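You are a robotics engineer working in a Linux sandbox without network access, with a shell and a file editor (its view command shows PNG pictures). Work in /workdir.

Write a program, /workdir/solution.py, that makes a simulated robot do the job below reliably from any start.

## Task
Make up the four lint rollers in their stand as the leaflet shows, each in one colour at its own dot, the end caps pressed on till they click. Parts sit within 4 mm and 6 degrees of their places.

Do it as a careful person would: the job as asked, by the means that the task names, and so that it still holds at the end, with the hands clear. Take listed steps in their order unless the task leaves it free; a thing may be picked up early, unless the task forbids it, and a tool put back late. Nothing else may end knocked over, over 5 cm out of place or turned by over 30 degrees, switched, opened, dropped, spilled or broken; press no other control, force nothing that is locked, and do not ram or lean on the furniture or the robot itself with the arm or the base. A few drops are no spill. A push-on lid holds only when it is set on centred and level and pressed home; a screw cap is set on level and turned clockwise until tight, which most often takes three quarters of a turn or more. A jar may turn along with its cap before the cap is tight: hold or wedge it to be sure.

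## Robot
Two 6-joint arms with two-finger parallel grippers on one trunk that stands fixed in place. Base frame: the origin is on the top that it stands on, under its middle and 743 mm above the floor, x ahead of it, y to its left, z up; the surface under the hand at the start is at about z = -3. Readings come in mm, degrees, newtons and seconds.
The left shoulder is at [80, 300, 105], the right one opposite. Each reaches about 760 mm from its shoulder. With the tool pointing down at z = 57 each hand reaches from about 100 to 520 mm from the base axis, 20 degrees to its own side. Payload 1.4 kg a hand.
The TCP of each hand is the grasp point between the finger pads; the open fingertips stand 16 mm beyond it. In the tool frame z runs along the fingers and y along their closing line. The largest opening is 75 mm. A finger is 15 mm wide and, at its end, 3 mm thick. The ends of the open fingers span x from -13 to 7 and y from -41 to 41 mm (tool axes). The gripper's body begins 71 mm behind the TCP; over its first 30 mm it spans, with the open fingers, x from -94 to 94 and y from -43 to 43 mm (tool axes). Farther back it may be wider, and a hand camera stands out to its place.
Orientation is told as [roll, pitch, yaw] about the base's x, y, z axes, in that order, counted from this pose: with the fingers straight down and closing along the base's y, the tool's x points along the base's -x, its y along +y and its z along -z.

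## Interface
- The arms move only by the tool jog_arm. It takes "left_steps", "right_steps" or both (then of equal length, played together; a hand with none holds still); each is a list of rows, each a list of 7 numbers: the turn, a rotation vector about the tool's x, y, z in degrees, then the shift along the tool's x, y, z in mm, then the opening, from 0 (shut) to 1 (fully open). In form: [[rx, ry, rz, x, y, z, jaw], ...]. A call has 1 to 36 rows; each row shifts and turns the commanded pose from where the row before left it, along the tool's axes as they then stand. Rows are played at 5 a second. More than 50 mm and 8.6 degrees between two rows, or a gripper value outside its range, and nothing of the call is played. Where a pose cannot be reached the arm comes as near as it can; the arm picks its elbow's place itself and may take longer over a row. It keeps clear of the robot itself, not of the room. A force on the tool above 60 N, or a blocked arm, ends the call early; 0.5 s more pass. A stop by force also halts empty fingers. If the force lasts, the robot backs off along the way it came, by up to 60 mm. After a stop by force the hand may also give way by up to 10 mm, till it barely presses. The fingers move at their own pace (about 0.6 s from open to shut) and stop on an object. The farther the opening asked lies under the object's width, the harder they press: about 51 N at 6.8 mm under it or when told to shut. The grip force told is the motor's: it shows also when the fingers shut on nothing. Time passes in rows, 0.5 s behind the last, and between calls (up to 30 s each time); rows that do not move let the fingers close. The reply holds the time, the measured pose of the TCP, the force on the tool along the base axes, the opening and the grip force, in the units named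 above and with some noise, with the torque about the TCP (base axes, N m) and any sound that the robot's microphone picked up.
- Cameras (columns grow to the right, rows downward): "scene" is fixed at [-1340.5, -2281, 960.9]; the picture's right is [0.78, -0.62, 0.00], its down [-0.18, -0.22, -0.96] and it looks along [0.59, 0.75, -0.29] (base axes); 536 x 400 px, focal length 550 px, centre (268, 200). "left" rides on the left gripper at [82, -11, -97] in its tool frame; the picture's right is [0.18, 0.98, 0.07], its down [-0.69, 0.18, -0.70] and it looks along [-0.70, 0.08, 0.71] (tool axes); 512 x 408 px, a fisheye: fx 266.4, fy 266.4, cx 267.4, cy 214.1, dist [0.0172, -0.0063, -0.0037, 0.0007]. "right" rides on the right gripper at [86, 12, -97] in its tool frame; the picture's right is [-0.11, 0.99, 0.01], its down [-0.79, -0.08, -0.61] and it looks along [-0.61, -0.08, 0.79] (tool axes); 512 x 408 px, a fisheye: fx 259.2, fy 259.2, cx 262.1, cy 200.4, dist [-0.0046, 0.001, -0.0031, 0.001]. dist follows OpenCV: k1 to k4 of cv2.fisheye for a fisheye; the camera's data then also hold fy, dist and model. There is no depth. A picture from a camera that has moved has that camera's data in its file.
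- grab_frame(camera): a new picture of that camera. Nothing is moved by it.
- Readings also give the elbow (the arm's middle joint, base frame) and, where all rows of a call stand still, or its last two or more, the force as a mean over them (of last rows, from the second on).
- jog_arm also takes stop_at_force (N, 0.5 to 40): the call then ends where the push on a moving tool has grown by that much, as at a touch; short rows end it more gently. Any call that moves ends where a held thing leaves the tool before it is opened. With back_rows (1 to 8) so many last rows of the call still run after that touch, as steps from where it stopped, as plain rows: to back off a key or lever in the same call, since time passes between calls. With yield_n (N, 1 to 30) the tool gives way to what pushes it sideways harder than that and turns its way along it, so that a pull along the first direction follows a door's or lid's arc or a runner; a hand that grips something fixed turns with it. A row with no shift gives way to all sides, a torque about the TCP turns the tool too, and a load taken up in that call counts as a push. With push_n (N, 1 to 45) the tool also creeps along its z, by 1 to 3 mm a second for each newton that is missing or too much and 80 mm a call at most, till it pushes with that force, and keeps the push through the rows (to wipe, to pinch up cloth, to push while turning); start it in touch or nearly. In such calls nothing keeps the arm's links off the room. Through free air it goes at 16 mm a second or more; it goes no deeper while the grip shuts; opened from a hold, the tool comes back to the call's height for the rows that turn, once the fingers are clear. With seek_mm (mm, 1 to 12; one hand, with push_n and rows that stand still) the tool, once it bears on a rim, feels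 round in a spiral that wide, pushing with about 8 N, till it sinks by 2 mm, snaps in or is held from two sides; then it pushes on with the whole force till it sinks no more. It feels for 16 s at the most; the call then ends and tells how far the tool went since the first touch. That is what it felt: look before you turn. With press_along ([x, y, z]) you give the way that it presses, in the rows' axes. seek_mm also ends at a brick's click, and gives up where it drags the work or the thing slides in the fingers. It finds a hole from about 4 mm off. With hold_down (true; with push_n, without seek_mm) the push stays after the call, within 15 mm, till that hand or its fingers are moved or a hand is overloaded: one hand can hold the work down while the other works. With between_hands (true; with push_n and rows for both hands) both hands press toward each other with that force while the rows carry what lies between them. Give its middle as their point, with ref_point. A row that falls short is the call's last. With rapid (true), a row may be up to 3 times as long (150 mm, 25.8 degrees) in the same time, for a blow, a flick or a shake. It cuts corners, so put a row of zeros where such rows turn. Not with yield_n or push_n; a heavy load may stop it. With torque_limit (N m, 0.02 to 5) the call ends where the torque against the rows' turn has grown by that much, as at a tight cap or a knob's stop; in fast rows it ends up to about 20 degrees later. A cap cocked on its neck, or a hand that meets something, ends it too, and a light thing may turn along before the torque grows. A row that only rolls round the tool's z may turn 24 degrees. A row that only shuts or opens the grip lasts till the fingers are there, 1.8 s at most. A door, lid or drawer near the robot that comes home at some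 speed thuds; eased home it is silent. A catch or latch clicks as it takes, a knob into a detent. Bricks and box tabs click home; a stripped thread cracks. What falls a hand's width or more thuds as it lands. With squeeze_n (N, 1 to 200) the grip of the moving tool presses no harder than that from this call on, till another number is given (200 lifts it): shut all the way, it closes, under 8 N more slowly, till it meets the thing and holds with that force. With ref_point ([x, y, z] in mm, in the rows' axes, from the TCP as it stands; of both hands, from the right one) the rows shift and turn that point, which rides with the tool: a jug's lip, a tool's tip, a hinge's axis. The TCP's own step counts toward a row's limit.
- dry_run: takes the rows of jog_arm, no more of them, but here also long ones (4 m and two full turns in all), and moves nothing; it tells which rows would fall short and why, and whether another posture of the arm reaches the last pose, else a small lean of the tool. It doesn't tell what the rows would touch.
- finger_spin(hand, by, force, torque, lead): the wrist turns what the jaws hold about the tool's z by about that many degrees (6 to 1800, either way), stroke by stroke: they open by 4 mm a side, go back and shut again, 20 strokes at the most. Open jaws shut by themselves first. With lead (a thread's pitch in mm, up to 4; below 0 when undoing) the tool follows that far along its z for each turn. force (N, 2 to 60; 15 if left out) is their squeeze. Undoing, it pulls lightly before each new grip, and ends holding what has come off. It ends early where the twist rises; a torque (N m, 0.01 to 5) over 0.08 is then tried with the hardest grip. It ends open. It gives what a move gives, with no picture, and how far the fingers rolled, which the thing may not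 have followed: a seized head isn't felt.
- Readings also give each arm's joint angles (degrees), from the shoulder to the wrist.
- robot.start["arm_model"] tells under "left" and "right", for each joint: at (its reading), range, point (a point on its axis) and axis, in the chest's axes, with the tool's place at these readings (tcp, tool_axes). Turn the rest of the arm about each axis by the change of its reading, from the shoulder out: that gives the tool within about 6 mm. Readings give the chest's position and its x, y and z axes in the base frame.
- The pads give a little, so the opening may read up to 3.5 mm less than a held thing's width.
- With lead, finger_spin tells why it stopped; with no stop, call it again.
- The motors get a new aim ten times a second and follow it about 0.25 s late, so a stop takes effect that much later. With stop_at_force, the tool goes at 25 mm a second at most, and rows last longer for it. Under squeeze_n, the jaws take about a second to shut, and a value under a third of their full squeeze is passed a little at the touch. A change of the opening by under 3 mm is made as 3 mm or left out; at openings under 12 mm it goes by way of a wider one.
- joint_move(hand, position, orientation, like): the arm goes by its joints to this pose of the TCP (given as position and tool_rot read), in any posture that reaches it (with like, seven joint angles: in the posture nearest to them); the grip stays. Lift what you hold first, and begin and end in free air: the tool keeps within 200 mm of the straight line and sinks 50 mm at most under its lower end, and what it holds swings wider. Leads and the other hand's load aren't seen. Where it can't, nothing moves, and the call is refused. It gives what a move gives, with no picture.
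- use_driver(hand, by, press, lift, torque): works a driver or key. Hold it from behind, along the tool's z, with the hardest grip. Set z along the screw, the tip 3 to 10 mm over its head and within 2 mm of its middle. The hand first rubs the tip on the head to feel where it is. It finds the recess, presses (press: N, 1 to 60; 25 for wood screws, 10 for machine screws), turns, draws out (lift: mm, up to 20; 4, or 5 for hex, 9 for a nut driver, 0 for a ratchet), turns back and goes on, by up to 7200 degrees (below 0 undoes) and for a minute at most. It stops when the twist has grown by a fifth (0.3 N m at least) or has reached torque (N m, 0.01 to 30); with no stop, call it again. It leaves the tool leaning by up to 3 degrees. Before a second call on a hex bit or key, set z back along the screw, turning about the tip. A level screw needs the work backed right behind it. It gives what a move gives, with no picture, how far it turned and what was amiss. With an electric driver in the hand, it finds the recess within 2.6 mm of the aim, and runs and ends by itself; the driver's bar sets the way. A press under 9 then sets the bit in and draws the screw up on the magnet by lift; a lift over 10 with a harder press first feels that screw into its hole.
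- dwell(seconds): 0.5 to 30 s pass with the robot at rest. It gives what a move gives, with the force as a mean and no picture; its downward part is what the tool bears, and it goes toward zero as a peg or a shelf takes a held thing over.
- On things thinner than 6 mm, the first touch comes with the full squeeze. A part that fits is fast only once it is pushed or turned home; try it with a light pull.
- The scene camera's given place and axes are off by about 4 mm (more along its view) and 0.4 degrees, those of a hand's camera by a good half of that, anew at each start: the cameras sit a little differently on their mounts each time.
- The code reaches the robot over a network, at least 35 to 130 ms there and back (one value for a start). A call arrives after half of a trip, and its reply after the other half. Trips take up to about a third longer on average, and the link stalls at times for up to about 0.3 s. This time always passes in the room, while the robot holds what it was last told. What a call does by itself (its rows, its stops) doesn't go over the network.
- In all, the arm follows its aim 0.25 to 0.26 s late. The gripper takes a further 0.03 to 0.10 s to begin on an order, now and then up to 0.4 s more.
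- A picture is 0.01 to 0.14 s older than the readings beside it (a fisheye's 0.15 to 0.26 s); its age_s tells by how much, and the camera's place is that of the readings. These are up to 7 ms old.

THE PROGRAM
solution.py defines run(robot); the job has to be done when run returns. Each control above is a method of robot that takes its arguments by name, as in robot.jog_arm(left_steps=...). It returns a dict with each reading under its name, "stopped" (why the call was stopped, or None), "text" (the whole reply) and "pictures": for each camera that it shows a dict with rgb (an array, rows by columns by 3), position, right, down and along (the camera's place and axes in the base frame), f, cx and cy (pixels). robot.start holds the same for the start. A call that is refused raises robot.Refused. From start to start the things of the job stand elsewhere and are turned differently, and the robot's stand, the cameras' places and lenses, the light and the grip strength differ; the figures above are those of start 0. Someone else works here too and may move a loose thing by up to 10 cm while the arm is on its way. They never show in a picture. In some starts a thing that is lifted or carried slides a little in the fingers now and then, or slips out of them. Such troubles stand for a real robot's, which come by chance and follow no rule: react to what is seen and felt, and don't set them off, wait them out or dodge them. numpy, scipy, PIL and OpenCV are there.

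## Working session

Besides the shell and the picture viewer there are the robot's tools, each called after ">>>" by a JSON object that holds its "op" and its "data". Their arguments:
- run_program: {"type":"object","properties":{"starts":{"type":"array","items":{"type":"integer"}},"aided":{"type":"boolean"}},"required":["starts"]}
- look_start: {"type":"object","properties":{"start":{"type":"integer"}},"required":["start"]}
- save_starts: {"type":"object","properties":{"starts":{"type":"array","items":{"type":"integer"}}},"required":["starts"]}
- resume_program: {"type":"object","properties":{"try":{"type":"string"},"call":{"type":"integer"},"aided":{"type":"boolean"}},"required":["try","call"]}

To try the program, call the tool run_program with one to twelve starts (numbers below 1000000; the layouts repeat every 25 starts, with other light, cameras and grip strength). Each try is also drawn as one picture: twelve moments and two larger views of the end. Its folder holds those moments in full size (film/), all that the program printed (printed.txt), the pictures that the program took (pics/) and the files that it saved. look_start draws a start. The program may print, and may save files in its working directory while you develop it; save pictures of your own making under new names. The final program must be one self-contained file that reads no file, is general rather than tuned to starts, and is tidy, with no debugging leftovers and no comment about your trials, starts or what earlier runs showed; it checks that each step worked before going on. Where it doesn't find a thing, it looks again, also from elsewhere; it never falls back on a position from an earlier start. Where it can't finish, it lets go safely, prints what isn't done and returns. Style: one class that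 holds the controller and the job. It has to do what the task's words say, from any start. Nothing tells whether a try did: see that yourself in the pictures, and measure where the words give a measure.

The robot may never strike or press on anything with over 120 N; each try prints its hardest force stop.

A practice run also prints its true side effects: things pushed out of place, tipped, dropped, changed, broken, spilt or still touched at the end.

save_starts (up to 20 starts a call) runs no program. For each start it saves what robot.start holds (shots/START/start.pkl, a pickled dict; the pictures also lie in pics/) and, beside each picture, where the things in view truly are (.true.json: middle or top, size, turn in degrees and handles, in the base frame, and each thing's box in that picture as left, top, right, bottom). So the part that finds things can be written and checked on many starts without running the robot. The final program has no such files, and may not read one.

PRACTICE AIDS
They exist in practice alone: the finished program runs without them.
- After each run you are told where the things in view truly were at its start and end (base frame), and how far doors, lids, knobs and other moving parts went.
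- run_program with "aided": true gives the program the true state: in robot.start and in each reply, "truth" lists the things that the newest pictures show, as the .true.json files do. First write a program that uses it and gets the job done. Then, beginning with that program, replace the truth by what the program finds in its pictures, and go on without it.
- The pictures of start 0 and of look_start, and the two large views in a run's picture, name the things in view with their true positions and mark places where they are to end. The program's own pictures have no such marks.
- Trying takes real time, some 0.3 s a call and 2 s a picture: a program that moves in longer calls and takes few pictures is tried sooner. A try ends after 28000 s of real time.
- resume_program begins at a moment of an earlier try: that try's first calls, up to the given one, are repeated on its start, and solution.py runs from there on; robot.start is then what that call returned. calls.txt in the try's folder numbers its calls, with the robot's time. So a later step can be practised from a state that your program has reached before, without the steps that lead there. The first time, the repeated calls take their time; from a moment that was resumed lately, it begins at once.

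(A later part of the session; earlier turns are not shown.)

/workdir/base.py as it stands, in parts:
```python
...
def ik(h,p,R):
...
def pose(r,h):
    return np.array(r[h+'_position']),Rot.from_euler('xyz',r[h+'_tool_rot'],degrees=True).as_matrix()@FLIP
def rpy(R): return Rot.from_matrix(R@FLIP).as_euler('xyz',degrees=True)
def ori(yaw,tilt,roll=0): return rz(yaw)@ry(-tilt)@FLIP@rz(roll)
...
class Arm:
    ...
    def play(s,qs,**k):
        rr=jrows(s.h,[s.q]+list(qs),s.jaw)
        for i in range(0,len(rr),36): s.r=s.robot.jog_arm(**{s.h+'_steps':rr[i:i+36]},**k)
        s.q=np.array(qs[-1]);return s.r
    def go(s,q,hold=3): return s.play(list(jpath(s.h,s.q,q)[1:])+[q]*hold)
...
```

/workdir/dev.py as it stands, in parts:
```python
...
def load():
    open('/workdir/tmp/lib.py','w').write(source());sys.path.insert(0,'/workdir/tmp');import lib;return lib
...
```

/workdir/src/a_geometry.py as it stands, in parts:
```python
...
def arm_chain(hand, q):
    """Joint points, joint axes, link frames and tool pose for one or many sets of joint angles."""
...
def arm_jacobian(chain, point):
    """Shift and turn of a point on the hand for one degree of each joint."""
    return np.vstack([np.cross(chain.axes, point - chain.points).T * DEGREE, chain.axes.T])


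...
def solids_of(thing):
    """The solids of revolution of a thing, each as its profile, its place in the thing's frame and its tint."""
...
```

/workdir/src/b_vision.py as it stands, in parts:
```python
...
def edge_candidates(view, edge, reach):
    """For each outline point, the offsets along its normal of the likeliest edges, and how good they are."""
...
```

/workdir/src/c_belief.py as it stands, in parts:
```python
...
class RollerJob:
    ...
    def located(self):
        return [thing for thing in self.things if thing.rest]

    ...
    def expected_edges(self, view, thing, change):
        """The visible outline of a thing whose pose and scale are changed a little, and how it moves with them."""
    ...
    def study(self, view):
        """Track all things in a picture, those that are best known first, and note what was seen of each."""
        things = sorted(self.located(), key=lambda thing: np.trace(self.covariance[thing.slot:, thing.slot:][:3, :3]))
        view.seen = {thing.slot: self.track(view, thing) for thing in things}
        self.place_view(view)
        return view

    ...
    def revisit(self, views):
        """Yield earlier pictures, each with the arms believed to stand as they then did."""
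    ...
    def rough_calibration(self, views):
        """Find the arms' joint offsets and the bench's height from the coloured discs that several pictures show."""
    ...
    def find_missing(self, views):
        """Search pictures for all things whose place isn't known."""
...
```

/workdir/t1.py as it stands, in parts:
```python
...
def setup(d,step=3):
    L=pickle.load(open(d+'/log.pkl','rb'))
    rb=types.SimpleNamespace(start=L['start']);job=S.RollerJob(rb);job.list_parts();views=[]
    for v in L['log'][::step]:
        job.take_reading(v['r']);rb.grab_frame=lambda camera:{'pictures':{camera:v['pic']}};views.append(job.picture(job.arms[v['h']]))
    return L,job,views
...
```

View /workdir/tmp/a.png

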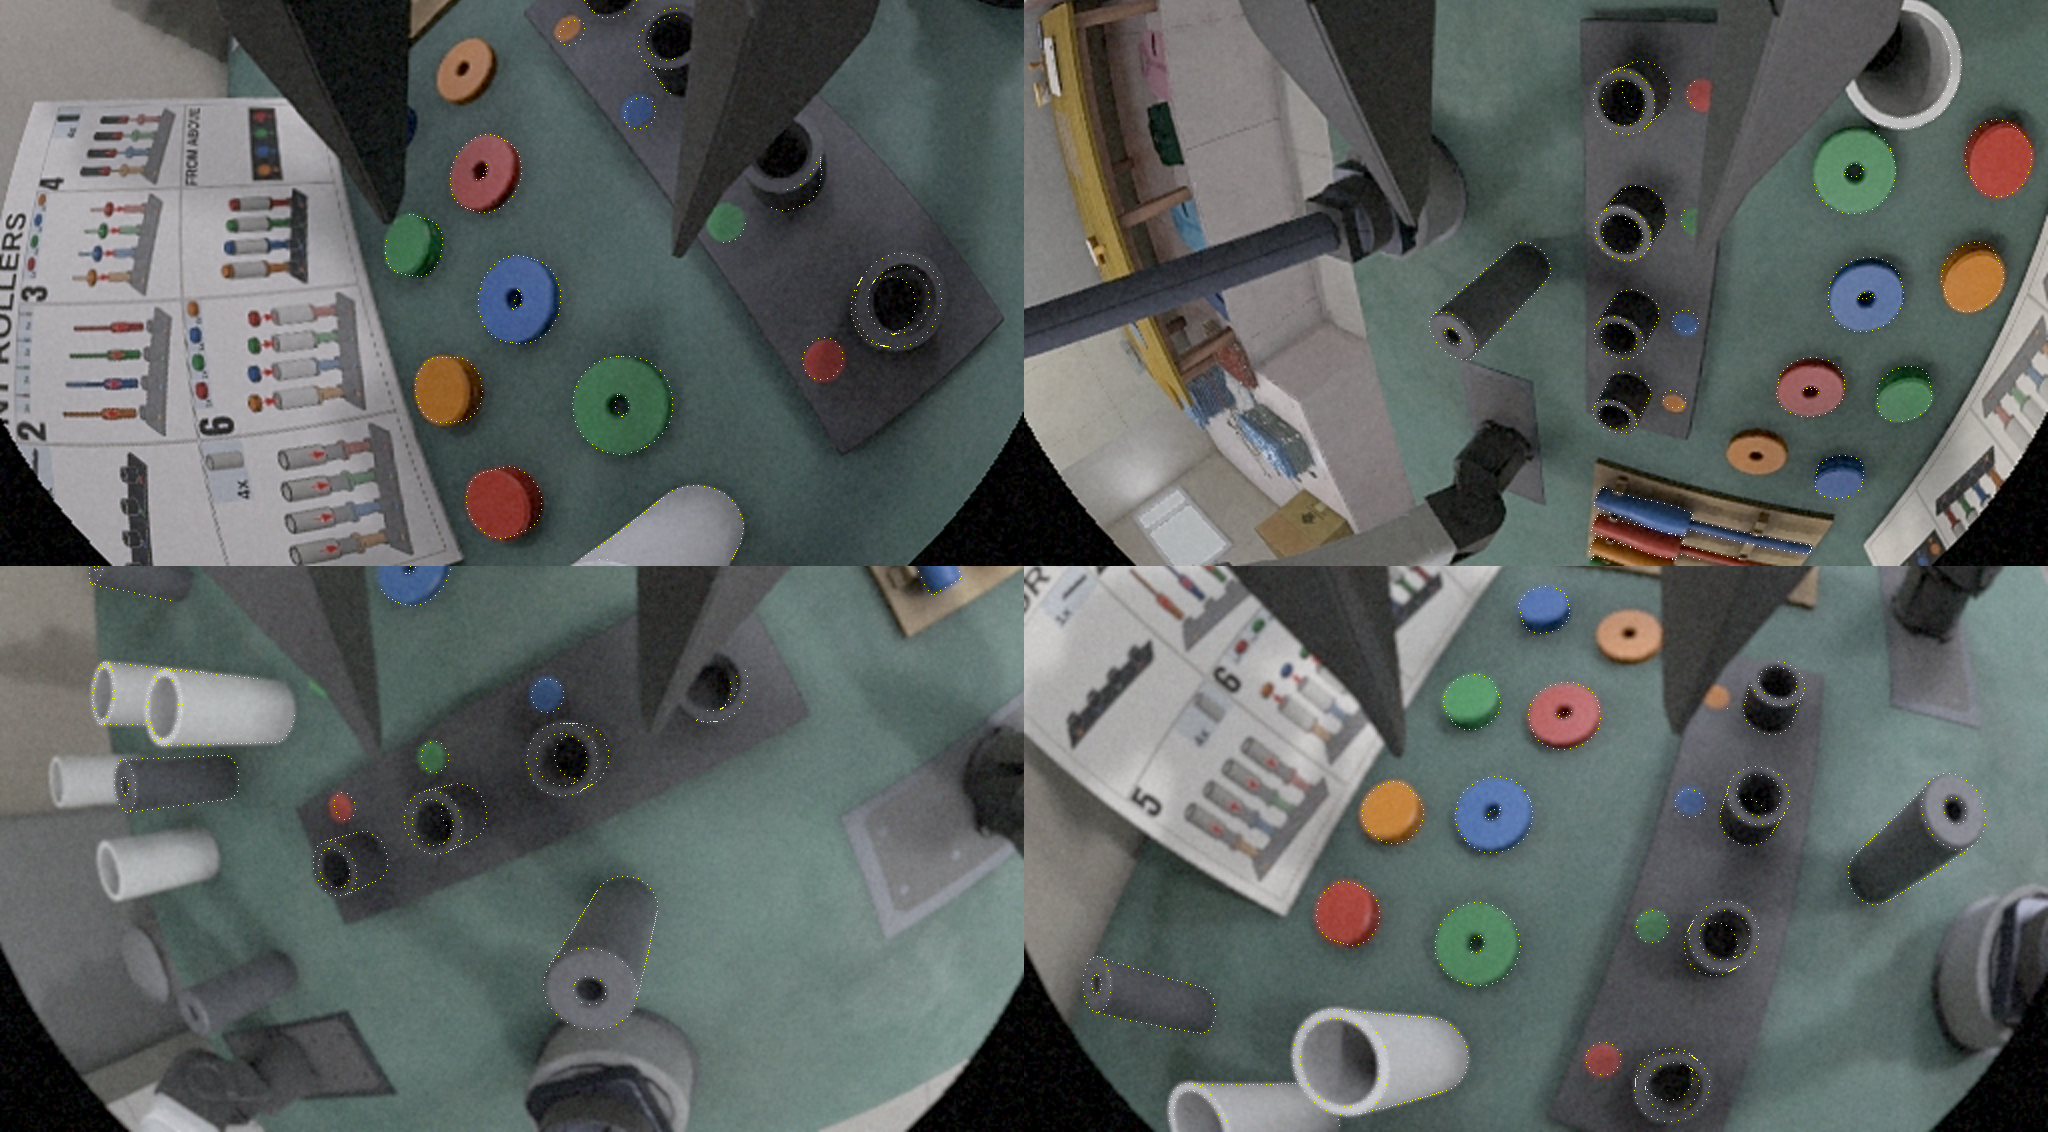

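View /workdir/start0/pics/000_scene.png

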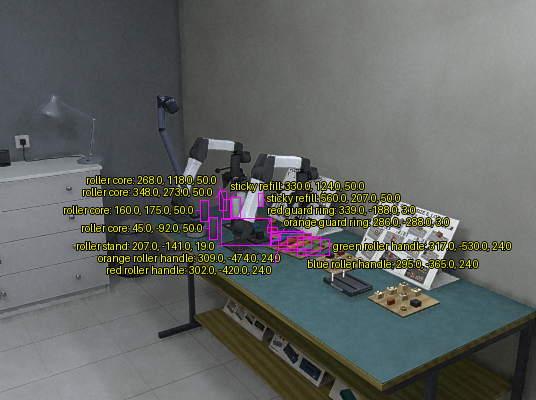

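```bash
cd /workdir && export OMP_NUM_THREADS=1 && python t1.py runs/005_start2; cat mont.py; cat ortho.py; ls runs/006_start1 runs/007_start1 runs/006_start1/pics | head -80
```

```text
dev 0.49825477600097656
rough 1.0080006122589111 0.9859666411737332
[-0.14 -0.43  0.06 -1.75  0.55  1.17] [-4.79  3.85 -0.32  0.    0.    0.  ]
[-0.78 -0.83  0.11 -0.46 -0.93 -1.31] [-1.33 -1.    2.83  0.    0.    0.  ]
find 8.094188690185547 -2.6071557252088495 1.028344947400108 [('ring', 'orange'), ('handle', 'orange'), ('handle', 'green'), ('refill', 'grey')]
[-0.25 -0.1  -0.4  -1.67  0.26  0.8 ] [-3.97  1.7   1.34 -0.36 -0.25 -0.08]
[-0.81 -0.39  0.25 -1.09 -0.76 -1.18] [-0.96 -1.71  4.89 -0.16 -0.36  0.05]
roller stand [ 1.5  -2.4  -1.02]
orange roller handle [999. 999. 999.]
orange guard ring [999. 999. 999.]
roller core [ 7.87 -2.48 -2.22]
sticky refill [ 4.53 -3.54 -1.6 ]
blue roller handle [-0.41 -2.46 -0.7 ]
blue guard ring [ 3.43 -3.73 -1.69]
roller core [ 6.32 -1.23 -2.31]
sticky refill [ 7.02 -1.17 -1.55]
green roller handle [999. 999. 999.]
green guard ring [ 5.37 -3.37 -1.59]
roller core [ 7.46 -3.63 -2.35]
sticky refill [ 7.3  -4.79 -1.6 ]
red roller handle [-0.7  -2.35 -0.87]
red guard ring [ 2.55 -3.8  -1.47]
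roller core [ 6.82 -1.84 -2.29]
[ 524.82 -909.3    -2.61] [ 528.94 -673.33   -2.61]
[ 534.04 -381.38   -2.61] [541.72  58.55  -2.61]
[ 735.25 -906.45   -2.61] [749.18 689.49  -2.61]
[ 701.69 -505.84   -2.61] [ 694.59 -458.37   -2.61]
[602.95 154.82  -2.61] [595.26 206.25  -2.61]
8.559608936309814
9.369923830032349
import sys,cv2,numpy as np
def mont(files,out,cols=3,scale=1.0):
    ims=[cv2.imread(f) if isinstance(f,str) else f for f in files]
    ims=[cv2.resize(i,None,fx=scale,fy=scale,interpolation=cv2.INTER_CUBIC if scale>1 else cv2.INTER_AREA) for i in ims]
    h=max(i.shape[0] for i in ims);w=max(i.shape[1] for i in ims)
    rows=(len(ims)+cols-1)//cols
    M=np.zeros((rows*h,cols*w,3),np.uint8)
    for k,i in enumerate(ims):
        r,c=divmod(k,cols);M[r*h:r*h+i.shape[0],c*w:c*w+i.shape[1]]=i
    cv2.imwrite(out,M)
if __name__=='__main__':
    mont(sys.argv[4:],sys.argv[1],int(sys.argv[2]),float(sys.argv[3]))
from kfit import *
from mont import mont
CAL={'right':np.array([[-0.43,0,0.1,0.24,1.32,-2.61],[0,0.05,0.1,0.49,1.1,0],[0,0,0.01,0.09,0,0],[0,-0.14,-0.8,-0.02,0.08,0]]),
'left':np.array([[-0.41,0.41,-0.36,-1.32,1.73,2.09],[0,0.02,0.1,0.19,0.54,0],[0,0.05,-0.04,0.15,0,0],[-3.98,2.81,2.5,0.17,-0.08,-0.04]])}
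def tpose(r,h):
    y=CAL[h];q=ik(h,*pose(r,h));g=grav(h,q);return fk(h,q+y[0]+y[1]*g+y[2]*np.tanh(g/.03))
def cpose(v):
    h=v['h'];y=CAL[h];m=mount(v['r'],v['pic'],h);p,R=tpose(v['r'],h)
    return p+R@(m[0]+y[3,:3]),R@Rot.from_rotvec(y[3,3:],degrees=True).as_matrix()@m[1]
def ortho(v,o,a,b,ra,rb,k,grid=10,gam=0.7,cp=None):
    c,C=cp or cpose(v);A,B=np.meshgrid(np.arange(ra[0],ra[1],1/k),np.arange(rb[0],rb[1],1/k))
    X=np.array(o)+A[...,None]*a+B[...,None]*b
    uv=project(v['pic'],(X-c)@C).astype(np.float32)
    im=cv2.remap(v['pic']['rgb'][...,::-1],uv[...,0],uv[...,1],cv2.INTER_CUBIC);im=(255*(im/255)**gam).astype(np.uint8)
    for x in range(int(np.ceil(ra[0]/grid))*grid,int(ra[1]),grid):
        for y in range(int(np.ceil(rb[0]/grid))*grid,int(rb[1]),grid):
            cv2.circle(im,(round((x-ra[0])*k),round((y-rb[0])*k)),1,(0,255,255) if x%(5*grid)==0 or y%(5*grid)==0 else (255,255,255),-1)
            if x%(5*grid)==0 and y%(5*grid)==0: cv2.putText(im,f'{x},{y}',(round((x-ra[0])*k)+2,round((y-rb[0])*k)-2),0,0.35,(0,255,255))
    return im
if __name__=='__main__':
    V=pickle.load(open('runs/006_start1/log.pkl','rb'))['log'];s=220.4/210;z0=-1.4
    ims=[]
    for i,cen in ((5,[291,-307,24.5]),(4,[291,-307,24.5])):
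        ax=np.array([np.cos(np.radians(-2.3)),np.sin(np.radians(-2.3)),0]);c=cpose(V[i])[0];b=np.cross(ax,c-cen);b/=np.linalg.norm(b)
        ims.append(ortho(V[i],cen-ax*110.2,ax*s,b*s,(-10,220),(-22,22),6))
    row=[]
    for i,z,o in ((8,41*s,[200,-72]),(8,7*s,[200,-72])):
        row.append(ortho(V[i],[*o,z0+z],np.array([0,-s,0]),np.array([-s,0,0]),(-40,132.5),(-70,40),4,gam=.5))
    ims.append(np.hstack(row))
    cv2.imwrite('tmp/a.png',np.vstack(ims))
    S=pickle.load(open('runs/005_start1/sfm.pkl','rb'))
    for d,x in (('1',[-0.87,-0.27,-0.61,5.95,-7.02,-2.87,-1.61]),('2',[-0.03,-0.02,-0.15,6.55,-3.19,-2.44,-1.53])):
        X=pickle.load(open(f'runs/005_start{d}/sfm.pkl','rb'))['X']*(1+x[6]/100)@Rot.from_rotvec(x[:3],degrees=True).as_matrix().T+x[3:6]
        P=X[(X[:,0]>450)&(X[:,2]>25)&(X[:,1]>-400)&(X[:,1]<130)&(X[:,0]<750)]
        for t in (30,10,4,2):
            k=np.linalg.lstsq(np.c_[np.ones(len(P)),P[:,1:]],P[:,0],rcond=None)[0];P=P[abs(np.c_[np.ones(len(P)),P[:,1:]]@k-P[:,0])<t]
        print(k*[1,100,100],np.degrees(np.arctan(k[2])),P.min(0),P.max(0))
runs/006_start1:
calls.txt
film
film.png
log.pkl
pics
printed.txt
solution.py

runs/006_start1/pics:
000_left.json
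000_left.png
000_right.json
000_right.png
000_scene.json
000_scene.png
007_right.json
007_right.png
010_right.json
010_right.png
014_right.json
014_right.png
017_right.json
017_right.png
021_right.json
021_right.png
024_right.json
024_right.png
028_right.json
028_right.png
031_right.json
031_right.png
035_right.json
035_right.png
038_right.json
038_right.png
042_right.json
042_right.png
045_right.json
045_right.png
049_right.json
049_right.png
052_right.json
052_right.png

runs/007_start1:
calls.txt
film
film.png
log.pkl
pics
printed.txt
solution.py
```

```bash
cd /workdir && cat base.py > solution.py && cat >> solution.py <<'EOF'
def run(robot):
    f=open('log.txt','w')
    def P(*a): print(*a,file=f,flush=True)
    def T(r): return ' | '.join(l for l in r['text'].split('\n') if not l.startswith(('left_','chest','right_elbow','right_joint')))
    A=Arm(robot,'right');h='right'
    P('keys',list(A.r.keys()))
    r=robot.dry_run(right_steps=[[0,0,0,0,0,0,1]]);P('DRY',r)
    r=robot.dry_run(right_steps=[[0,0,0,0,0,-600,1]]);P('DRY',r['text'])
    A.jaw=0
    A.go(ik(h,[300,-300,150],ori(0,10)))
    A.go(ik(h,[230,-520,150],ori(-50,25)))
    log=[]
    for tilt in (25,45):
        R=ori(-50,tilt);p=np.array([250,-530,40.])
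        A.go(ik(h,p+[0,0,40],R));A.go(ik(h,p,R));P(T(A.r))
        for z in range(26,-30,-6):
            p[2]=z;A.play([ik(h,p,R)]*3);P(z,A.q-A.qm,A.r['right_position'],A.r['right_contact_force'],A.r['right_moment'],A.r['stopped']);log.append((A.q,A.qm,A.r))
            if A.r['stopped']: break
        p[2]=45;A.go(ik(h,p,R));P('up',A.q-A.qm)
    R=ori(-50,20);A.go(ik(h,p,R))
    d=R.T@[0,0,-8]
    A.r=robot.jog_arm(right_steps=[[0,0,0,*d,0]]*10,stop_at_force=8);P('STOP',T(A.r))
    r=robot.dry_run(right_steps=[[0,0,0,0,0,0,1]]);P('DRY',r['text'])
    for F in (10,25):
        A.r=robot.jog_arm(right_steps=[[0,0,0,0,0,0,0]]*20,push_n=F,press_along=list(d/8));P('PUSH',T(A.r),A.qm)
        A.r=robot.dwell(seconds=1);P('after',T(A.r))
    A.r=robot.jog_arm(right_steps=[[0,0,0,*(-d),0]]*10);P('UP',T(A.r))
    try:
        p,R=pose(A.r,h);A.r=robot.joint_move(hand=h,position=list(p),orientation=list(rpy(R)));P('JM',T(A.r))
    except robot.Refused as e: P(e)
    pickle.dump(log,open('log.pkl','wb'))
EOF
```

```text
(no output)
```

>>> {"op": "run_program", "data": {"starts": [1]}}

```text
start 1: the program ran to its end; ended at 58 s after 38 calls; force stops 1, the hardest at 69 N; side effects: none; picture: runs/008_start1/film.png
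truly, at the start (base frame, mm): roller stand middle [211.0, -31.0, 20.0], turned 89.0 degrees; orange roller handle middle [286.0, -417.0, 25.0], turned -92.0 degrees; orange guard ring middle [316.0, -201.0, 4.0], turned -111.0 degrees; roller core middle [529.0, 203.0, 51.0], turned 5.0 degrees; sticky refill middle [341.0, 130.0, 51.0], turned 90.0 degrees; blue roller handle middle [291.0, -307.0, 25.0], turned -92.0 degrees; blue guard ring middle [363.0, -31.0, 4.0], turned -93.0 degrees; roller core middle [150.0, 241.0, 51.0], turned -60.0 degrees; sticky refill middle [277.0, 287.0, 51.0], turned 62.0 degrees; green roller handle middle [283.0, -470.0, 25.0], turned -92.0 degrees; green guard ring middle [339.0, 53.0, 4.0], turned -103.0 degrees; roller core middle [322.0, 214.0, 51.0], turned -91.0 degrees; sticky refill middle [391.0, 368.0, 51.0], turned -40.0 degrees; red roller handle middle [288.0, -362.0, 25.0], turned -92.0 degrees; red guard ring middle [343.0, -118.0, 4.0], turned -30.0 degrees; roller core middle [109.0, -55.0, 51.0], turned 135.0 degrees
truly, at the end (base frame, mm): roller stand middle [211.0, -31.0, 20.0], turned 89.0 degrees; orange roller handle middle [290.0, -406.0, 25.0], turned -86.0 degrees; orange guard ring middle [316.0, -201.0, 4.0], turned -111.0 degrees; roller core middle [529.0, 203.0, 51.0], turned 5.0 degrees; sticky refill middle [341.0, 130.0, 51.0], turned 90.0 degrees; blue roller handle middle [292.0, -307.0, 25.0], turned -92.0 degrees; blue guard ring middle [363.0, -31.0, 4.0], turned -93.0 degrees; roller core middle [150.0, 241.0, 51.0], turned -60.0 degrees; sticky refill middle [277.0, 287.0, 51.0], turned 62.0 degrees; green roller handle middle [285.0, -470.0, 25.0], turned -92.0 degrees;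 green guard ring middle [339.0, 53.0, 4.0], turned -103.0 degrees; roller core middle [322.0, 214.0, 51.0], turned -91.0 degrees; sticky refill middle [391.0, 368.0, 51.0], turned -40.0 degrees; red roller handle middle [290.0, -362.0, 25.0], turned -92.0 degrees; red guard ring middle [343.0, -118.0, 4.0], turned -30.0 degrees; roller core middle [109.0, -55.0, 51.0], turned 135.0 degrees
```

```bash
cd /workdir && cat runs/008_start1/log.txt | cut -c1-700
```

```text
keys ['stopped', 'text', 't', 'left_position', 'left_tool_rot', 'left_contact_force', 'left_moment', 'left_opening', 'left_gripper_force', 'left_joint angles', 'left_elbow', 'right_position', 'right_tool_rot', 'right_contact_force', 'right_moment', 'right_opening', 'right_gripper_force', 'right_joint angles', 'right_elbow', 'chest position', 'chest axes', 'pictures']
DRY {'stopped': None, 'text': 'every row is in reach', 'every row is in reach': '', 'pictures': {}}
DRY right hand would fall short: row 1 (row 1: joint 4 at its end (1 is at the shoulder); short by 589.0 mm and 0.0 degrees; no clear posture reaches the last pose from here)
t: 8.5 | right_position: [249.0, -529.4, 44.3] | right_tool_rot: [0.2, -25.1, -49.8] | right_contact_force: [-0.3, -0.4, 0.4] | right_mean force: [-0.47, -0.43, 0.97] | right_moment: [0.03, 0.03, -0.02] | right_opening: 0.0 | right_gripper_force: 44.4 | right joints allow a turn about the tool's z of: [120.0, -120.0]
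26 [ 0.23  0.87  0.54 -0.92  0.39  0.39] [250.1, -530.7, 32.0] [0.1, -0.3, 1.9] [0.1, 0.02, 0.01] None
20 [ 0.26  0.75  0.7  -0.76  0.4   0.41] [251.0, -532.0, 26.4] [-1.1, -0.7, 1.6] [0.04, 0.04, 0.01] None
14 [ 0.28  1.29  1.46 -1.96  0.41  0.43] [251.3, -532.5, 25.5] [-0.7, 1.3, 8.0] [0.06, 0.06, 0.0] None
8 [ 0.28  2.05  2.14 -3.3   0.42  0.43] [251.3, -532.5, 25.1] [-3.1, 2.7, 15.2] [0.12, 0.08, 0.02] None
2 [ 0.31  3.    2.57 -4.38  0.44  0.46] [251.2, -532.6, 24.6] [-5.1, 4.8, 20.0] [0.14, 0.15, 0.05] None
-4 [ 0.31  3.88  3.11 -5.6   0.44  0.45] [251.3, -532.7, 24.1] [-6.0, 6.2, 25.0] [0.14, 0.14, 0.01] None
-10 [ 0.33  4.7   3.18 -6.39  0.45  0.47] [250.7, -532.1, 21.4] [-5.0, 6.5, 26.8] [0.18, 0.16, 0.04] None
-16 [ 0.22  5.71  3.58 -7.5   0.25  0.45] [250.9, -532.3, 20.9] [-7.9, 10.0, 33.3] [0.15, 0.21, 0.04] None
-22 [ 0.25  6.57  4.1  -8.87  0.26  0.48] [250.7, -532.3, 19.9] [-9.7, 11.9, 38.4] [0.18, 0.22, 0.05] None
-28 [  0.28   7.52   4.49 -10.21   0.27   0.51] [250.3, -532.0, 18.7] [-10.9, 13.8, 41.2] [0.2, 0.25, 0.05] None
up [ 0.21 -0.44 -1.29  1.03  0.17  0.38]
t: 25.4 | right_position: [247.5, -528.9, 41.8] | right_tool_rot: [0.0, -44.7, -49.7] | right_contact_force: [0.0, -0.8, 1.7] | right_mean force: [0.17, -0.17, 0.92] | right_moment: [0.03, 0.06, 0.02] | right_opening: 0.0 | right_gripper_force: 44.8 | right joints allow a turn about the tool's z of: [120.0, -120.0]
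26 [ 0.34  0.99  0.7  -2.29  0.31  0.53] [247.3, -528.7, 29.6] [-1.2, -0.8, 6.4] [0.66, 0.37, 0.21] None
20 [ 0.3   1.51  1.34 -2.15  0.28  0.55] [250.6, -532.6, 30.4] [-2.3, -0.3, 13.3] [1.73, 1.07, 0.25] None
14 [ 0.37  2.52  2.26 -4.08  0.43  0.6 ] [250.8, -532.8, 30.2] [-4.4, 1.8, 22.0] [2.44, 1.45, 0.43] None
8 [ 0.32  3.08  3.1  -5.98  0.55  0.65] [251.0, -532.1, 27.3] [-7.1, 2.0, 28.2] [3.24, 1.89, 0.62] None
2 [ 0.45  4.13  3.98 -7.93  1.13  1.02] [251.9, -532.1, 26.9] [-8.7, 3.5, 36.6] [4.31, 2.52, 0.84] None
-4 [ 0.4   5.07  4.58 -9.88  1.67  1.28] [252.5, -530.3, 24.1] [-11.9, 6.4, 45.0] [5.1, 3.13, 1.04] None
-10 [  0.43   6.16   5.54 -12.16   2.12   1.45] [253.6, -530.0, 23.5] [-14.2, 6.0, 53.7] [6.07, 3.73, 1.2] None
-16 [  0.4    8.21   6.97 -14.94   2.46   1.55] [256.3, -531.6, 29.1] [-2.1, 0.3, 8.8] [1.11, 0.68, 0.13] stopped in row 2 (right hand): the force on the tool passed its limit at 69 N (the readings are from after the stop); the commanded pose is now the measured one
up [  0.45   2.76   7.7  -10.83   2.44   1.46]
STOP t: 42.3 | right_position: [253.9, -530.2, 23.4] | right_tool_rot: [1.1, -19.7, -48.3] | right_contact_force: [-0.6, 0.3, 3.2] | right_moment: [-0.05, -0.02, 0.02] | right_opening: 0.0 | right_gripper_force: 0.0 | right joints allow a turn about the tool's z of: [120.0, -120.0] | stops so far: 1, the hardest at 69 N | stopped in row 10 (right hand): the force on the tool changed by as much as was asked; the commanded pose now lies on the row's line, as far along as the tool got
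DRY every row is in reach
PUSH t: 47.0 | right_position: [254.4, -530.4, 22.6] | right_tool_rot: [1.0, -19.8, -48.2] | right_contact_force: [-1.1, 1.6, 11.4] | right_mean force: [-1.59, 1.25, 9.83] | right_moment: [0.03, 0.06, 0.06] | right_opening: 0.0 | right_gripper_force: 0.1 | right joints allow a turn about the tool's z of: [120.0, -120.0] | stops so far: 1, the hardest at 69 N [-50.51   2.68  35.71  31.86  -1.78  -2.17]
after t: 48.6 | right_position: [254.4, -530.5, 22.7] | right_tool_rot: [1.0, -19.8, -48.2] | right_contact_force: [-1.3, 0.3, 10.9] | right_mean force: [-1.62, 1.6, 10.94] | right_moment: [0.05, 0.02, 0.02] | right_opening: 0.0 | right_gripper_force: 0.1 | stops so far: 1, the hardest at 69 N
PUSH t: 53.3 | right_position: [253.9, -530.6, 20.1] | right_tool_rot: [0.7, -20.6, -48.0] | right_contact_force: [-5.4, 5.7, 25.9] | right_mean force: [-4.2, 4.86, 24.02] | right_moment: [0.02, 0.12, 0.04] | right_opening: 0.0 | right_gripper_force: 0.1 | right joints allow a turn about the tool's z of: [120.0, -120.0] | stops so far: 1, the hardest at 69 N [-50.47   2.23  36.95  30.26  -1.57  -2.31]
after t: 54.9 | right_position: [254.1, -530.8, 20.1] | right_tool_rot: [0.7, -20.7, -48.0] | right_contact_force: [-4.5, 5.9, 25.2] | right_mean force: [-4.71, 5.33, 25.56] | right_moment: [0.02, 0.1, 0.04] | right_opening: 0.0 | right_gripper_force: 0.0 | stops so far: 1, the hardest at 69 N
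UP t: 57.5 | right_position: [252.9, -529.8, 58.9] | right_tool_rot: [0.8, -18.7, -48.2] | right_contact_force: [0.7, -0.2, -1.8] | right_moment: [-0.01, -0.03, -0.03] | right_opening: 0.0 | right_gripper_force: 0.0 | right joints allow a turn about the tool's z of: [120.0, -120.0] | stops so far: 1, the hardest at 69 N
JM t: 58.3 | right_position: [251.4, -528.3, 58.5] | right_tool_rot: [0.9, -18.3, -48.3] | right_contact_force: [-0.1, 0.3, 0.6] | right_moment: [-0.01, 0.03, 0.05] | right_opening: 0.0 | right_gripper_force: 0.1 | stops so far: 1, the hardest at 69 N
```

```bash
cd /workdir && cat > tmp/k.py <<'EOF'
import sys;sys.path.insert(0,'/workdir')
from dev import *
S=load()
L=pickle.load(open('runs/008_start1/log.pkl','rb'))
for qc,q,r in L[:-1]:
    c=S.arm_chain('right',q);J=S.arm_jacobian(c,c.p)
    tau=J[:3].T@np.array(r['right_mean force'])/S.DEGREE/1000+J[3:].T@np.array(r['right_moment'])
    print(tau,-tau/np.radians(qc-q))
EOF
python tmp/k.py
```

```text
[-0.15 -0.3  -0.33 -0.    0.04 -0.01] [37.53 19.78 34.57 -0.28 -5.97  1.63]
[-0.15 -0.39 -0.41 -0.04  0.09 -0.03] [ 34.2   29.77  33.43  -3.38 -12.79   4.84]
[-0.02 -2.1  -1.7  -0.01  0.01 -0.  ] [ 4.78 93.01 66.79 -0.29 -1.7   0.51]
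[-0.09 -3.56 -2.84  0.02  0.02 -0.02] [17.53 99.38 76.04  0.27 -3.16  2.9 ]
[ 0.02 -4.81 -3.55  0.26  0.   -0.05] [-3.29 91.96 79.04  3.34 -0.1   6.67]
[-0.07 -5.9  -4.21  0.37  0.04 -0.02] [13.73 87.14 77.6   3.84 -4.69  2.49]
[ 0.06 -6.47 -4.21  0.75 -0.05 -0.02] [-11.05  78.9   75.83   6.68   6.32   2.89]
[ 0.   -8.13 -5.39  0.78  0.04 -0.06] [ -0.91  81.52  86.22   5.96 -10.33   7.73]
[-0.08 -9.28 -5.87  1.1   0.08 -0.08] [ 19.48  81.    81.95   7.13 -17.76   9.12]
[ -0.02 -10.06  -5.94   1.54   0.05  -0.07] [  3.63  76.63  75.76   8.63 -10.64   7.83]
[-0.16 -0.68 -0.94  0.15 -0.03 -0.11] [27.14 39.61 77.16  3.88  6.37 11.35]
[-0.35 -1.44 -2.19  0.43 -0.04 -0.05] [67.77 54.66 93.34 11.43  8.09  5.48]
[-0.34 -2.67 -3.2   0.74 -0.2  -0.08] [52.36 60.65 81.09 10.45 26.29  7.24]
[-0.45 -3.69 -4.14  1.09 -0.29 -0.12] [81.57 68.64 76.64 10.41 30.43 10.52]
[-0.57 -4.74 -5.34  1.49 -0.44 -0.12] [72.23 65.84 76.92 10.75 22.34  6.75]
[-0.56 -5.88 -6.17  2.02 -0.56 -0.18] [79.18 66.51 77.23 11.72 19.23  8.16]
[-0.66 -6.88 -7.14  2.49 -0.71 -0.13] [88.03 63.98 73.82 11.74 19.04  5.05]
```

```bash
cd /workdir && export OMP_NUM_THREADS=1 && cat > t2.py <<'EOF'
from t1 import *
import collections
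def residuals(job,views):
    acc=collections.defaultdict(list)
    for v in job.revisit(views):
        job.study(v)
        for t in job.located():
            if not v.seen[t.slot]: continue
            p,R=job.pose(t)
            e=job.expected_edges(v,t,np.zeros(7))
            if len(e.pixels)<5: continue
            off,mer=S.edge_candidates(v,e,3)
            k=np.argmax(mer*np.exp(-.5*(off/1.5)**2),1);i=np.arange(len(k));off,mer=off[i,k],mer[i,k]
            loc=(e.points-p)@R/job.scale;pull=e.jacobian[:,:3]@R*job.scale
            for l,u,o,m,P in zip(loc,pull,off,mer,e.points):
                if m<0.3 or np.linalg.norm(P-v.p)>330: continue
                kind=t.kind
                if kind=='stand':
                    so=S.solids_of(t);j=np.argmin([np.linalg.norm((l-s[1])[:2]) for s in so]);l=l-so[j][1];kind='dot' if j<4 else 'socket'
                    acc[(kind+'xy',j%4)].append([u[0],u[1],o])
                r=np.hypot(l[0],l[1]);pr=S.PROFILES[kind];d=np.linalg.norm(pr-[r,l[2]],axis=1)
                key=(kind,'v',*pr[d.argmin()].tolist()) if d.min()<0.01 else (kind,'side',round(r),int(l[2]//10*10))
                acc[key].append([u[:2]@l[:2]/r,u[2],o])
    for k in sorted(acc,key=str):
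        a=np.array(acc[k]);w=np.ones(len(a))
        if len(a)<25: continue
        for _ in range(8):
            x=np.linalg.solve(a[:,:2].T*w@a[:,:2]+0.3*np.eye(2),a[:,:2].T*w@a[:,2]);r=a[:,2]-a[:,:2]@x;w=1/(1+(r/.4)**2)
        print(k,len(a),x,round(np.median(abs(r)),2),end='; ')
    print()
if __name__=='__main__':
    L,job,views=setup(sys.argv[1],1)
    job.rough_calibration(views[::3]);job.find_missing(views[::3])
    D={'left':[],'right':[]}
    for v,l in zip(job.revisit(views),L['log']):
        job.study(v);a=v.arm
        if sum(x==True for x in v.seen.values())>4: D[a.hand].append([np.sign(l['q']-a.q),np.sign(l['q']-l['q0']),a.errors[S.PLAY].copy()])
    for h in D:
        d=np.array(D[h]);print(h,len(d),'dir corr',(d[:,0]*d[:,2]).mean(0)*100,(d[:,1]*d[:,2]).mean(0)*100,'sd',d[:,2].std(0)*100);print(job.arms[h].errors.reshape(5,6))
    print(job.scale,job.bench)
    residuals(job,views)
EOF
python t2.py runs/005_start1 > tmp/o1 & python t2.py runs/005_start2 > tmp/o2; wait; cat tmp/o1 tmp/o2
```

```text
left 40 dir corr [-6.8  -0.1   0.3  -0.6   0.07 -4.15] [-6.72 -0.27  0.21 -0.5  -0.63 -4.2 ] sd [12.73  2.6   2.81  4.95  7.83  9.95]
[[-0.36  0.08 -0.66 -1.21  1.32  2.4 ]
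 [ 0.    0.04  0.12  0.38  0.22 -0.54]
 [ 0.    0.    0.    0.11  0.11 -0.08]
 [ 0.    0.    0.    0.    0.    0.  ]
 [-3.94  2.04  2.91 -0.   -0.02 -0.06]]
right 33 dir corr [-8.4  -0.42  0.28 -2.41 -0.19 -3.09] [-12.58  -0.42   0.22  -2.07  -1.07  -2.96] sd [19.54  3.17  4.08  6.82 10.54 10.47]
[[-0.35 -0.03 -0.39  0.3   1.63 -2.57]
 [ 0.    0.02  0.12  0.38  0.1   0.44]
 [ 0.    0.    0.    0.16  0.09 -0.01]
 [ 0.17  0.06  0.01  0.04  0.07  0.1 ]
 [ 0.6  -0.04  0.66 -0.05 -0.19  0.1 ]]
1.0413455373895422 -3.9149339052620986
('cap', 'side', 20, 0) 271 [0.93 0.  ] 0.34; ('cap', 'side', 20, 10) 107 [1.03 0.  ] 0.22; ('cap', 'v', 20.0, 0.0) 703 [ 0.37 -1.08] 0.33; ('cap', 'v', 20.0, 14.5) 917 [0.78 0.02] 0.2; ('core', 'side', 19, 0) 97 [-0.29  0.  ] 0.36; ('core', 'side', 19, 10) 120 [-0.31 -0.  ] 0.31; ('core', 'side', 19, 20) 134 [-0.15  0.  ] 0.37; ('core', 'side', 19, 30) 157 [-0.24  0.  ] 0.25; ('core', 'side', 19, 40) 170 [-0.18 -0.  ] 0.25; ('core', 'side', 19, 50) 188 [-0.21  0.  ] 0.23; ('core', 'side', 19, 60) 188 [-0.18 -0.  ] 0.23; ('core', 'side', 19, 70) 227 [-0.18  0.  ] 0.23; ('core', 'side', 19, 80) 225 [-0.1  0. ] 0.25; ('core', 'side', 19, 90) 230 [ 0.08 -0.  ] 0.22; ('core', 'side', 6, 90) 28 [-1.01 -0.  ] 0.25; ('core', 'v', 18.7, 0.0) 218 [-0.34  0.98] 0.37; ('core', 'v', 18.7, 100.0) 1275 [ 0.05 -0.29] 0.36; ('core', 'v', 6.5, 100.0) 476 [-0.93 -0.27] 0.31; ('dot', 'v', 9.2, 7.0) 848 [-0.07  3.29] 0.33; ('dot', 'v', 9.2, 7.2) 955 [-0.03  2.7 ] 0.28; ('dotxy', np.int64(0)) 461 [-0.87 -0.4 ] 0.81; ('dotxy', np.int64(1)) 562 [-0.12 -0.17] 0.82; ('dotxy', np.int64(2)) 442 [-0.19  0.03] 0.53; ('dotxy', np.int64(3)) 338 [ 0.54 -0.1 ] 0.43; ('handle', 'side', 10, 0) 36 [-0.14  0.14] 0.32; ('handle', 'side', 11, 0) 110 [-0.21 -0.  ] 0.33; ('handle', 'side',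 11, 10) 128 [ 0.03 -0.  ] 0.37; ('handle', 'side', 11, 20) 123 [0.07 0.  ] 0.28; ('handle', 'side', 11, 30) 119 [0.09 0.46] 0.2; ('handle', 'side', 12, 40) 143 [-0.  0.] 0.27; ('handle', 'side', 12, 80) 122 [0.33 0.04] 0.26; ('handle', 'side', 13, 50) 152 [0.21 0.36] 0.32; ('handle', 'side', 13, 60) 151 [ 0.06 -0.18] 0.32; ('handle', 'side', 13, 70) 151 [0.29 0.01] 0.35; ('handle', 'side', 13, 80) 52 [0.18 0.02] 0.33; ('handle', 'side', 4, 200) 26 [0.13 0.1 ] 0.2; ('handle', 'side', 5, 100) 149 [-0.13  0.  ] 0.18; ('handle', 'side', 5, 110) 136 [-0.14 -0.  ] 0.18; ('handle', 'side', 5, 120) 148 [-0.17 -0.  ] 0.17; ('handle', 'side', 5, 130) 142 [-0.21 -0.  ] 0.19; ('handle', 'side', 5, 140) 119 [-0.17  0.  ] 0.2; ('handle', 'side', 5, 150) 120 [-0.01  0.  ] 0.34; ('handle', 'side', 5, 160) 104 [-0.2  0. ] 0.22; ('handle', 'side', 5, 170) 98 [-0.3 -0. ] 0.18; ('handle', 'side', 5, 180) 87 [-0.31 -0.  ] 0.18; ('handle', 'side', 5, 190) 95 [-0.38  0.  ] 0.23; ('handle', 'side', 5, 200) 60 [-0.34  0.  ] 0.24; ('handle', 'side', 5, 90) 112 [-0.11  0.  ] 0.23; ('handle', 'v', 11.0, 1.5) 60 [-0.5  -0.07] 0.27; ('handle', 'v', 11.3, 91.0) 161 [ 0.07 -0.07] 0.28; ('handle', 'v', 3.0, 210.0) 63 [-0.61  0.91] 0.28; ('handle', 'v', 9.5, 0.0) 98 [0.4  0.19] 0.21; ('refill', 'side', 20, 90) 73 [-0.36  0.  ] 0.2; ('refill', 'side', 24, 0) 120 [0.3 0. ] 0.14; ('refill', 'side', 24, 10) 147 [ 0.32 -0.  ] 0.12; ('refill', 'side', 24, 20) 166 [0.36 0.  ] 0.14; ('refill', 'side', 24, 30) 176 [ 0.36 -0.  ] 0.14; ('refill', 'side', 24, 40) 196 [ 0.38 -0.  ] 0.15; ('refill', 'side', 24, 50) 208 [0.35 0.  ] 0.16; ('refill', 'side', 24, 60) 201 [0.34 0.  ] 0.15; ('refill', 'side', 24, 70) 208 [0.3 0. ] 0.17; ('refill', 'side', 24, 80) 191 [0.25 0.  ] 0.2; ('refill', 'side', 24, 90) 209 [0.14 0.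  ] 0.23; ('refill', 'v', 19.7, 0.0) 60 [-0.32  0.18] 0.26; ('refill', 'v', 19.7, 101.0) 1258 [-0.32  0.31] 0.17; ('refill', 'v', 23.7, 0.0) 440 [0.19 0.02] 0.15; ('refill', 'v', 23.7, 101.0) 1485 [0.19 0.28] 0.26; ('ring', 'side', 25, 0) 446 [-0.17  0.  ] 0.24; ('ring', 'side', 6, 0) 75 [-0.13  0.  ] 0.24; ('ring', 'v', 24.7, 0.0) 1365 [-0.78 -0.12] 0.44; ('ring', 'v', 24.7, 10.0) 2108 [-0.17 -0.6 ] 0.15; ('ring', 'v', 5.7, 0.0) 86 [0.13 1.44] 0.34; ('ring', 'v', 5.7, 10.0) 159 [-0.01 -0.54] 0.18; ('socket', 'side', 12, 30) 198 [0.58 0.  ] 0.64; ('socket', 'side', 13, 30) 146 [0.5 0. ] 0.4; ('socket', 'side', 17, 0) 99 [ 0.93 -0.  ] 0.6; ('socket', 'side', 17, 10) 351 [0.75 0.  ] 0.81; ('socket', 'side', 17, 20) 372 [0.47 0.  ] 0.7; ('socket', 'side', 17, 30) 375 [0.61 0.  ] 0.55; ('socket', 'side', 18, 0) 72 [0.95 0.  ] 0.44; ('socket', 'side', 18, 10) 239 [0.75 0.  ] 0.65; ('socket', 'side', 18, 20) 241 [0.06 0.  ] 0.76; ('socket', 'side', 18, 30) 267 [0.18 0.  ] 0.54; ('socket', 'v', 12.5, 41.0) 2984 [0.57 0.39] 0.54; ('socket', 'v', 12.5, 7.0) 628 [-0.41  0.78] 0.84; ('socket', 'v', 17.5, 41.0) 3274 [0.65 0.02] 0.48; ('socket', 'v', 17.5, 7.0) 1498 [0.92 2.04] 0.41; ('socketxy', np.int64(0)) 2809 [-0.15 -0.16] 0.71; ('socketxy', np.int64(1)) 3299 [ 0.18 -0.  ] 0.67; ('socketxy', np.int64(2)) 2675 [-0.01  0.03] 0.78; ('socketxy', np.int64(3)) 1989 [-0.06  0.11] 0.75; 
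left 39 dir corr [-2.93 -0.01 -0.44 -1.1  -0.25 -4.79] [-6.16 -0.17 -0.46 -0.94 -0.87 -3.39] sd [14.01  3.28  4.21  7.19  8.69 13.5 ]
[[-0.27  0.03 -0.81 -1.71  0.3   0.85]
 [ 0.    0.05  0.17  0.35  0.29 -0.55]
 [ 0.    0.    0.    0.11  0.07 -0.07]
 [ 0.    0.    0.    0.    0.    0.  ]
 [-3.73  1.65  1.38 -0.39 -0.25 -0.07]]
right 32 dir corr [-6.09 -1.14 -0.33 -1.16 -2.74 -4.61] [-7.67 -0.75 -0.58 -1.2  -3.37 -4.18] sd [13.94  3.56  4.12  8.18  9.94  8.84]
[[-0.95 -0.32  0.17 -1.05 -0.79 -1.21]
 [ 0.    0.02  0.12  0.27 -0.01  0.71]
 [ 0.    0.    0.    0.16  0.1   0.03]
 [ 0.17  0.07  0.08  0.06  0.05  0.15]
 [-0.82 -1.7   4.73 -0.13 -0.28  0.04]]
1.0287115335334023 -3.2828912013002927
('cap', 'side', 20, 0) 119 [0.89 0.  ] 0.29; ('cap', 'side', 20, 10) 47 [ 1.08 -0.  ] 0.15; ('cap', 'v', 20.0, 0.0) 314 [ 0.44 -0.73] 0.18; ('cap', 'v', 20.0, 14.5) 380 [ 0.98 -0.15] 0.14; ('core', 'side', 19, 0) 253 [0.07 0.  ] 0.2; ('core', 'side', 19, 10) 313 [0.14 0.  ] 0.19; ('core', 'side', 19, 20) 330 [0.16 0.  ] 0.22; ('core', 'side', 19, 30) 326 [0.12 0.  ] 0.22; ('core', 'side', 19, 40) 308 [0.1 0. ] 0.21; ('core', 'side', 19, 50) 327 [0.08 0.  ] 0.23; ('core', 'side', 19, 60) 327 [0.04 0.  ] 0.25; ('core', 'side', 19, 70) 320 [0.03 0.  ] 0.23; ('core', 'side', 19, 80) 324 [ 0.03 -0.  ] 0.23; ('core', 'side', 19, 90) 315 [0.03 0.  ] 0.24; ('core', 'side', 7, 90) 60 [-0.84  0.  ] 0.37; ('core', 'v', 18.7, 0.0) 572 [-0.17  0.29] 0.28; ('core', 'v', 18.7, 100.0) 1748 [-0.02 -0.33] 0.32; ('core', 'v', 6.5, 100.0) 660 [-0.86 -0.32] 0.32; ('dot', 'v', 9.2, 7.0) 649 [-0.15  2.81] 0.25; ('dot', 'v', 9.2, 7.2) 683 [-0.1   2.51] 0.26; ('dotxy', np.int64(0)) 130 [-0.64  0.17] 0.35; ('dotxy', np.int64(1)) 268 [-0.97 -0.17] 0.41; ('dotxy', np.int64(2)) 365 [-0.43 -0.37] 0.46; ('dotxy', np.int64(3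)) 569 [-0.21  0.01] 0.67; ('handle', 'side', 11, 0) 61 [-0.29  0.  ] 0.18; ('handle', 'side', 11, 10) 69 [-0.1  0. ] 0.25; ('handle', 'side', 11, 20) 67 [0.05 0.  ] 0.24; ('handle', 'side', 11, 30) 62 [-0.15  0.16] 0.22; ('handle', 'side', 12, 40) 62 [-0.09  0.01] 0.26; ('handle', 'side', 12, 80) 28 [0.13 0.02] 0.15; ('handle', 'side', 13, 50) 66 [0.09 0.12] 0.3; ('handle', 'side', 13, 60) 59 [-0.03 -0.05] 0.33; ('handle', 'side', 13, 70) 50 [0.09 0.  ] 0.23; ('handle', 'side', 5, 100) 36 [-0.08  0.  ] 0.15; ('handle', 'side', 5, 110) 36 [-0.11  0.  ] 0.17; ('handle', 'side', 5, 120) 33 [-0.17 -0.  ] 0.17; ('handle', 'side', 5, 130) 45 [-0.11  0.  ] 0.15; ('handle', 'side', 5, 140) 51 [-0.03 -0.  ] 0.15; ('handle', 'side', 5, 150) 55 [ 0.11 -0.  ] 0.19; ('handle', 'side', 5, 160) 48 [-0.11  0.  ] 0.09; ('handle', 'side', 5, 170) 52 [-0.17 -0.  ] 0.13; ('handle', 'side', 5, 180) 50 [-0.23  0.  ] 0.13; ('handle', 'side', 5, 190) 56 [-0.21 -0.  ] 0.11; ('handle', 'side', 5, 200) 38 [-0.3  0. ] 0.18; ('handle', 'side', 5, 90) 28 [-0.01 -0.  ] 0.18; ('handle', 'v', 11.3, 91.0) 49 [-0.05 -0.03] 0.21; ('handle', 'v', 3.0, 210.0) 36 [-0.2   0.87] 0.12; ('handle', 'v', 9.5, 0.0) 76 [-0.59 -0.36] 0.18; ('refill', 'side', 20, 90) 100 [-0.4  0. ] 0.18; ('refill', 'side', 24, 0) 166 [0.32 0.  ] 0.13; ('refill', 'side', 24, 10) 197 [ 0.35 -0.  ] 0.09; ('refill', 'side', 24, 20) 216 [ 0.38 -0.  ] 0.11; ('refill', 'side', 24, 30) 242 [ 0.4 -0. ] 0.14; ('refill', 'side', 24, 40) 259 [ 0.41 -0.  ] 0.15; ('refill', 'side', 24, 50) 275 [ 0.39 -0.  ] 0.15; ('refill', 'side', 24, 60) 259 [ 0.37 -0.  ] 0.16; ('refill', 'side', 24, 70) 288 [ 0.34 -0.  ] 0.16; ('refill', 'side', 24, 80) 288 [0.28 0.  ] 0.17; ('refill', 'side', 24, 90) 324 [0.13 0.  ] 0.21; ('refill', 'v', 19.7, 0.0) 82 [-0.11 -0.86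] 0.21; ('refill', 'v', 19.7, 101.0) 1801 [-0.36  0.29] 0.22; ('refill', 'v', 23.7, 0.0) 532 [ 0.21 -0.12] 0.14; ('refill', 'v', 23.7, 101.0) 2111 [0.22 0.25] 0.21; ('ring', 'side', 25, 0) 304 [-0.12  0.  ] 0.25; ('ring', 'side', 6, 0) 38 [-0.1  0. ] 0.31; ('ring', 'v', 24.7, 0.0) 948 [-1.04 -0.48] 0.46; ('ring', 'v', 24.7, 10.0) 1213 [-0.18 -0.52] 0.15; ('ring', 'v', 5.7, 0.0) 44 [0.64 0.8 ] 0.54; ('ring', 'v', 5.7, 10.0) 124 [ 0.06 -0.58] 0.15; ('socket', 'side', 12, 30) 189 [ 0.48 -0.  ] 0.61; ('socket', 'side', 13, 30) 100 [0.69 0.  ] 0.32; ('socket', 'side', 17, 0) 92 [1.06 0.  ] 0.73; ('socket', 'side', 17, 10) 313 [0.93 0.  ] 0.83; ('socket', 'side', 17, 20) 356 [0.65 0.  ] 0.75; ('socket', 'side', 17, 30) 363 [0.41 0.  ] 0.64; ('socket', 'side', 18, 0) 56 [0.81 0.  ] 0.5; ('socket', 'side', 18, 10) 169 [0.65 0.  ] 0.55; ('socket', 'side', 18, 20) 170 [ 0.47 -0.  ] 0.56; ('socket', 'side', 18, 30) 153 [0.41 0.  ] 0.68; ('socket', 'v', 12.5, 41.0) 2603 [0.63 0.51] 0.37; ('socket', 'v', 12.5, 7.0) 492 [ 0.4  -0.72] 0.86; ('socket', 'v', 17.5, 41.0) 2708 [ 0.64 -0.01] 0.35; ('socket', 'v', 17.5, 7.0) 1269 [1.3  2.68] 0.42; ('socketxy', np.int64(0)) 881 [-0.01 -0.2 ] 0.68; ('socketxy', np.int64(1)) 1946 [0.1  0.01] 0.61; ('socketxy', np.int64(2)) 2809 [ 0.05 -0.  ] 0.67; ('socketxy', np.int64(3)) 3445 [0.11 0.01] 0.75; 
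```

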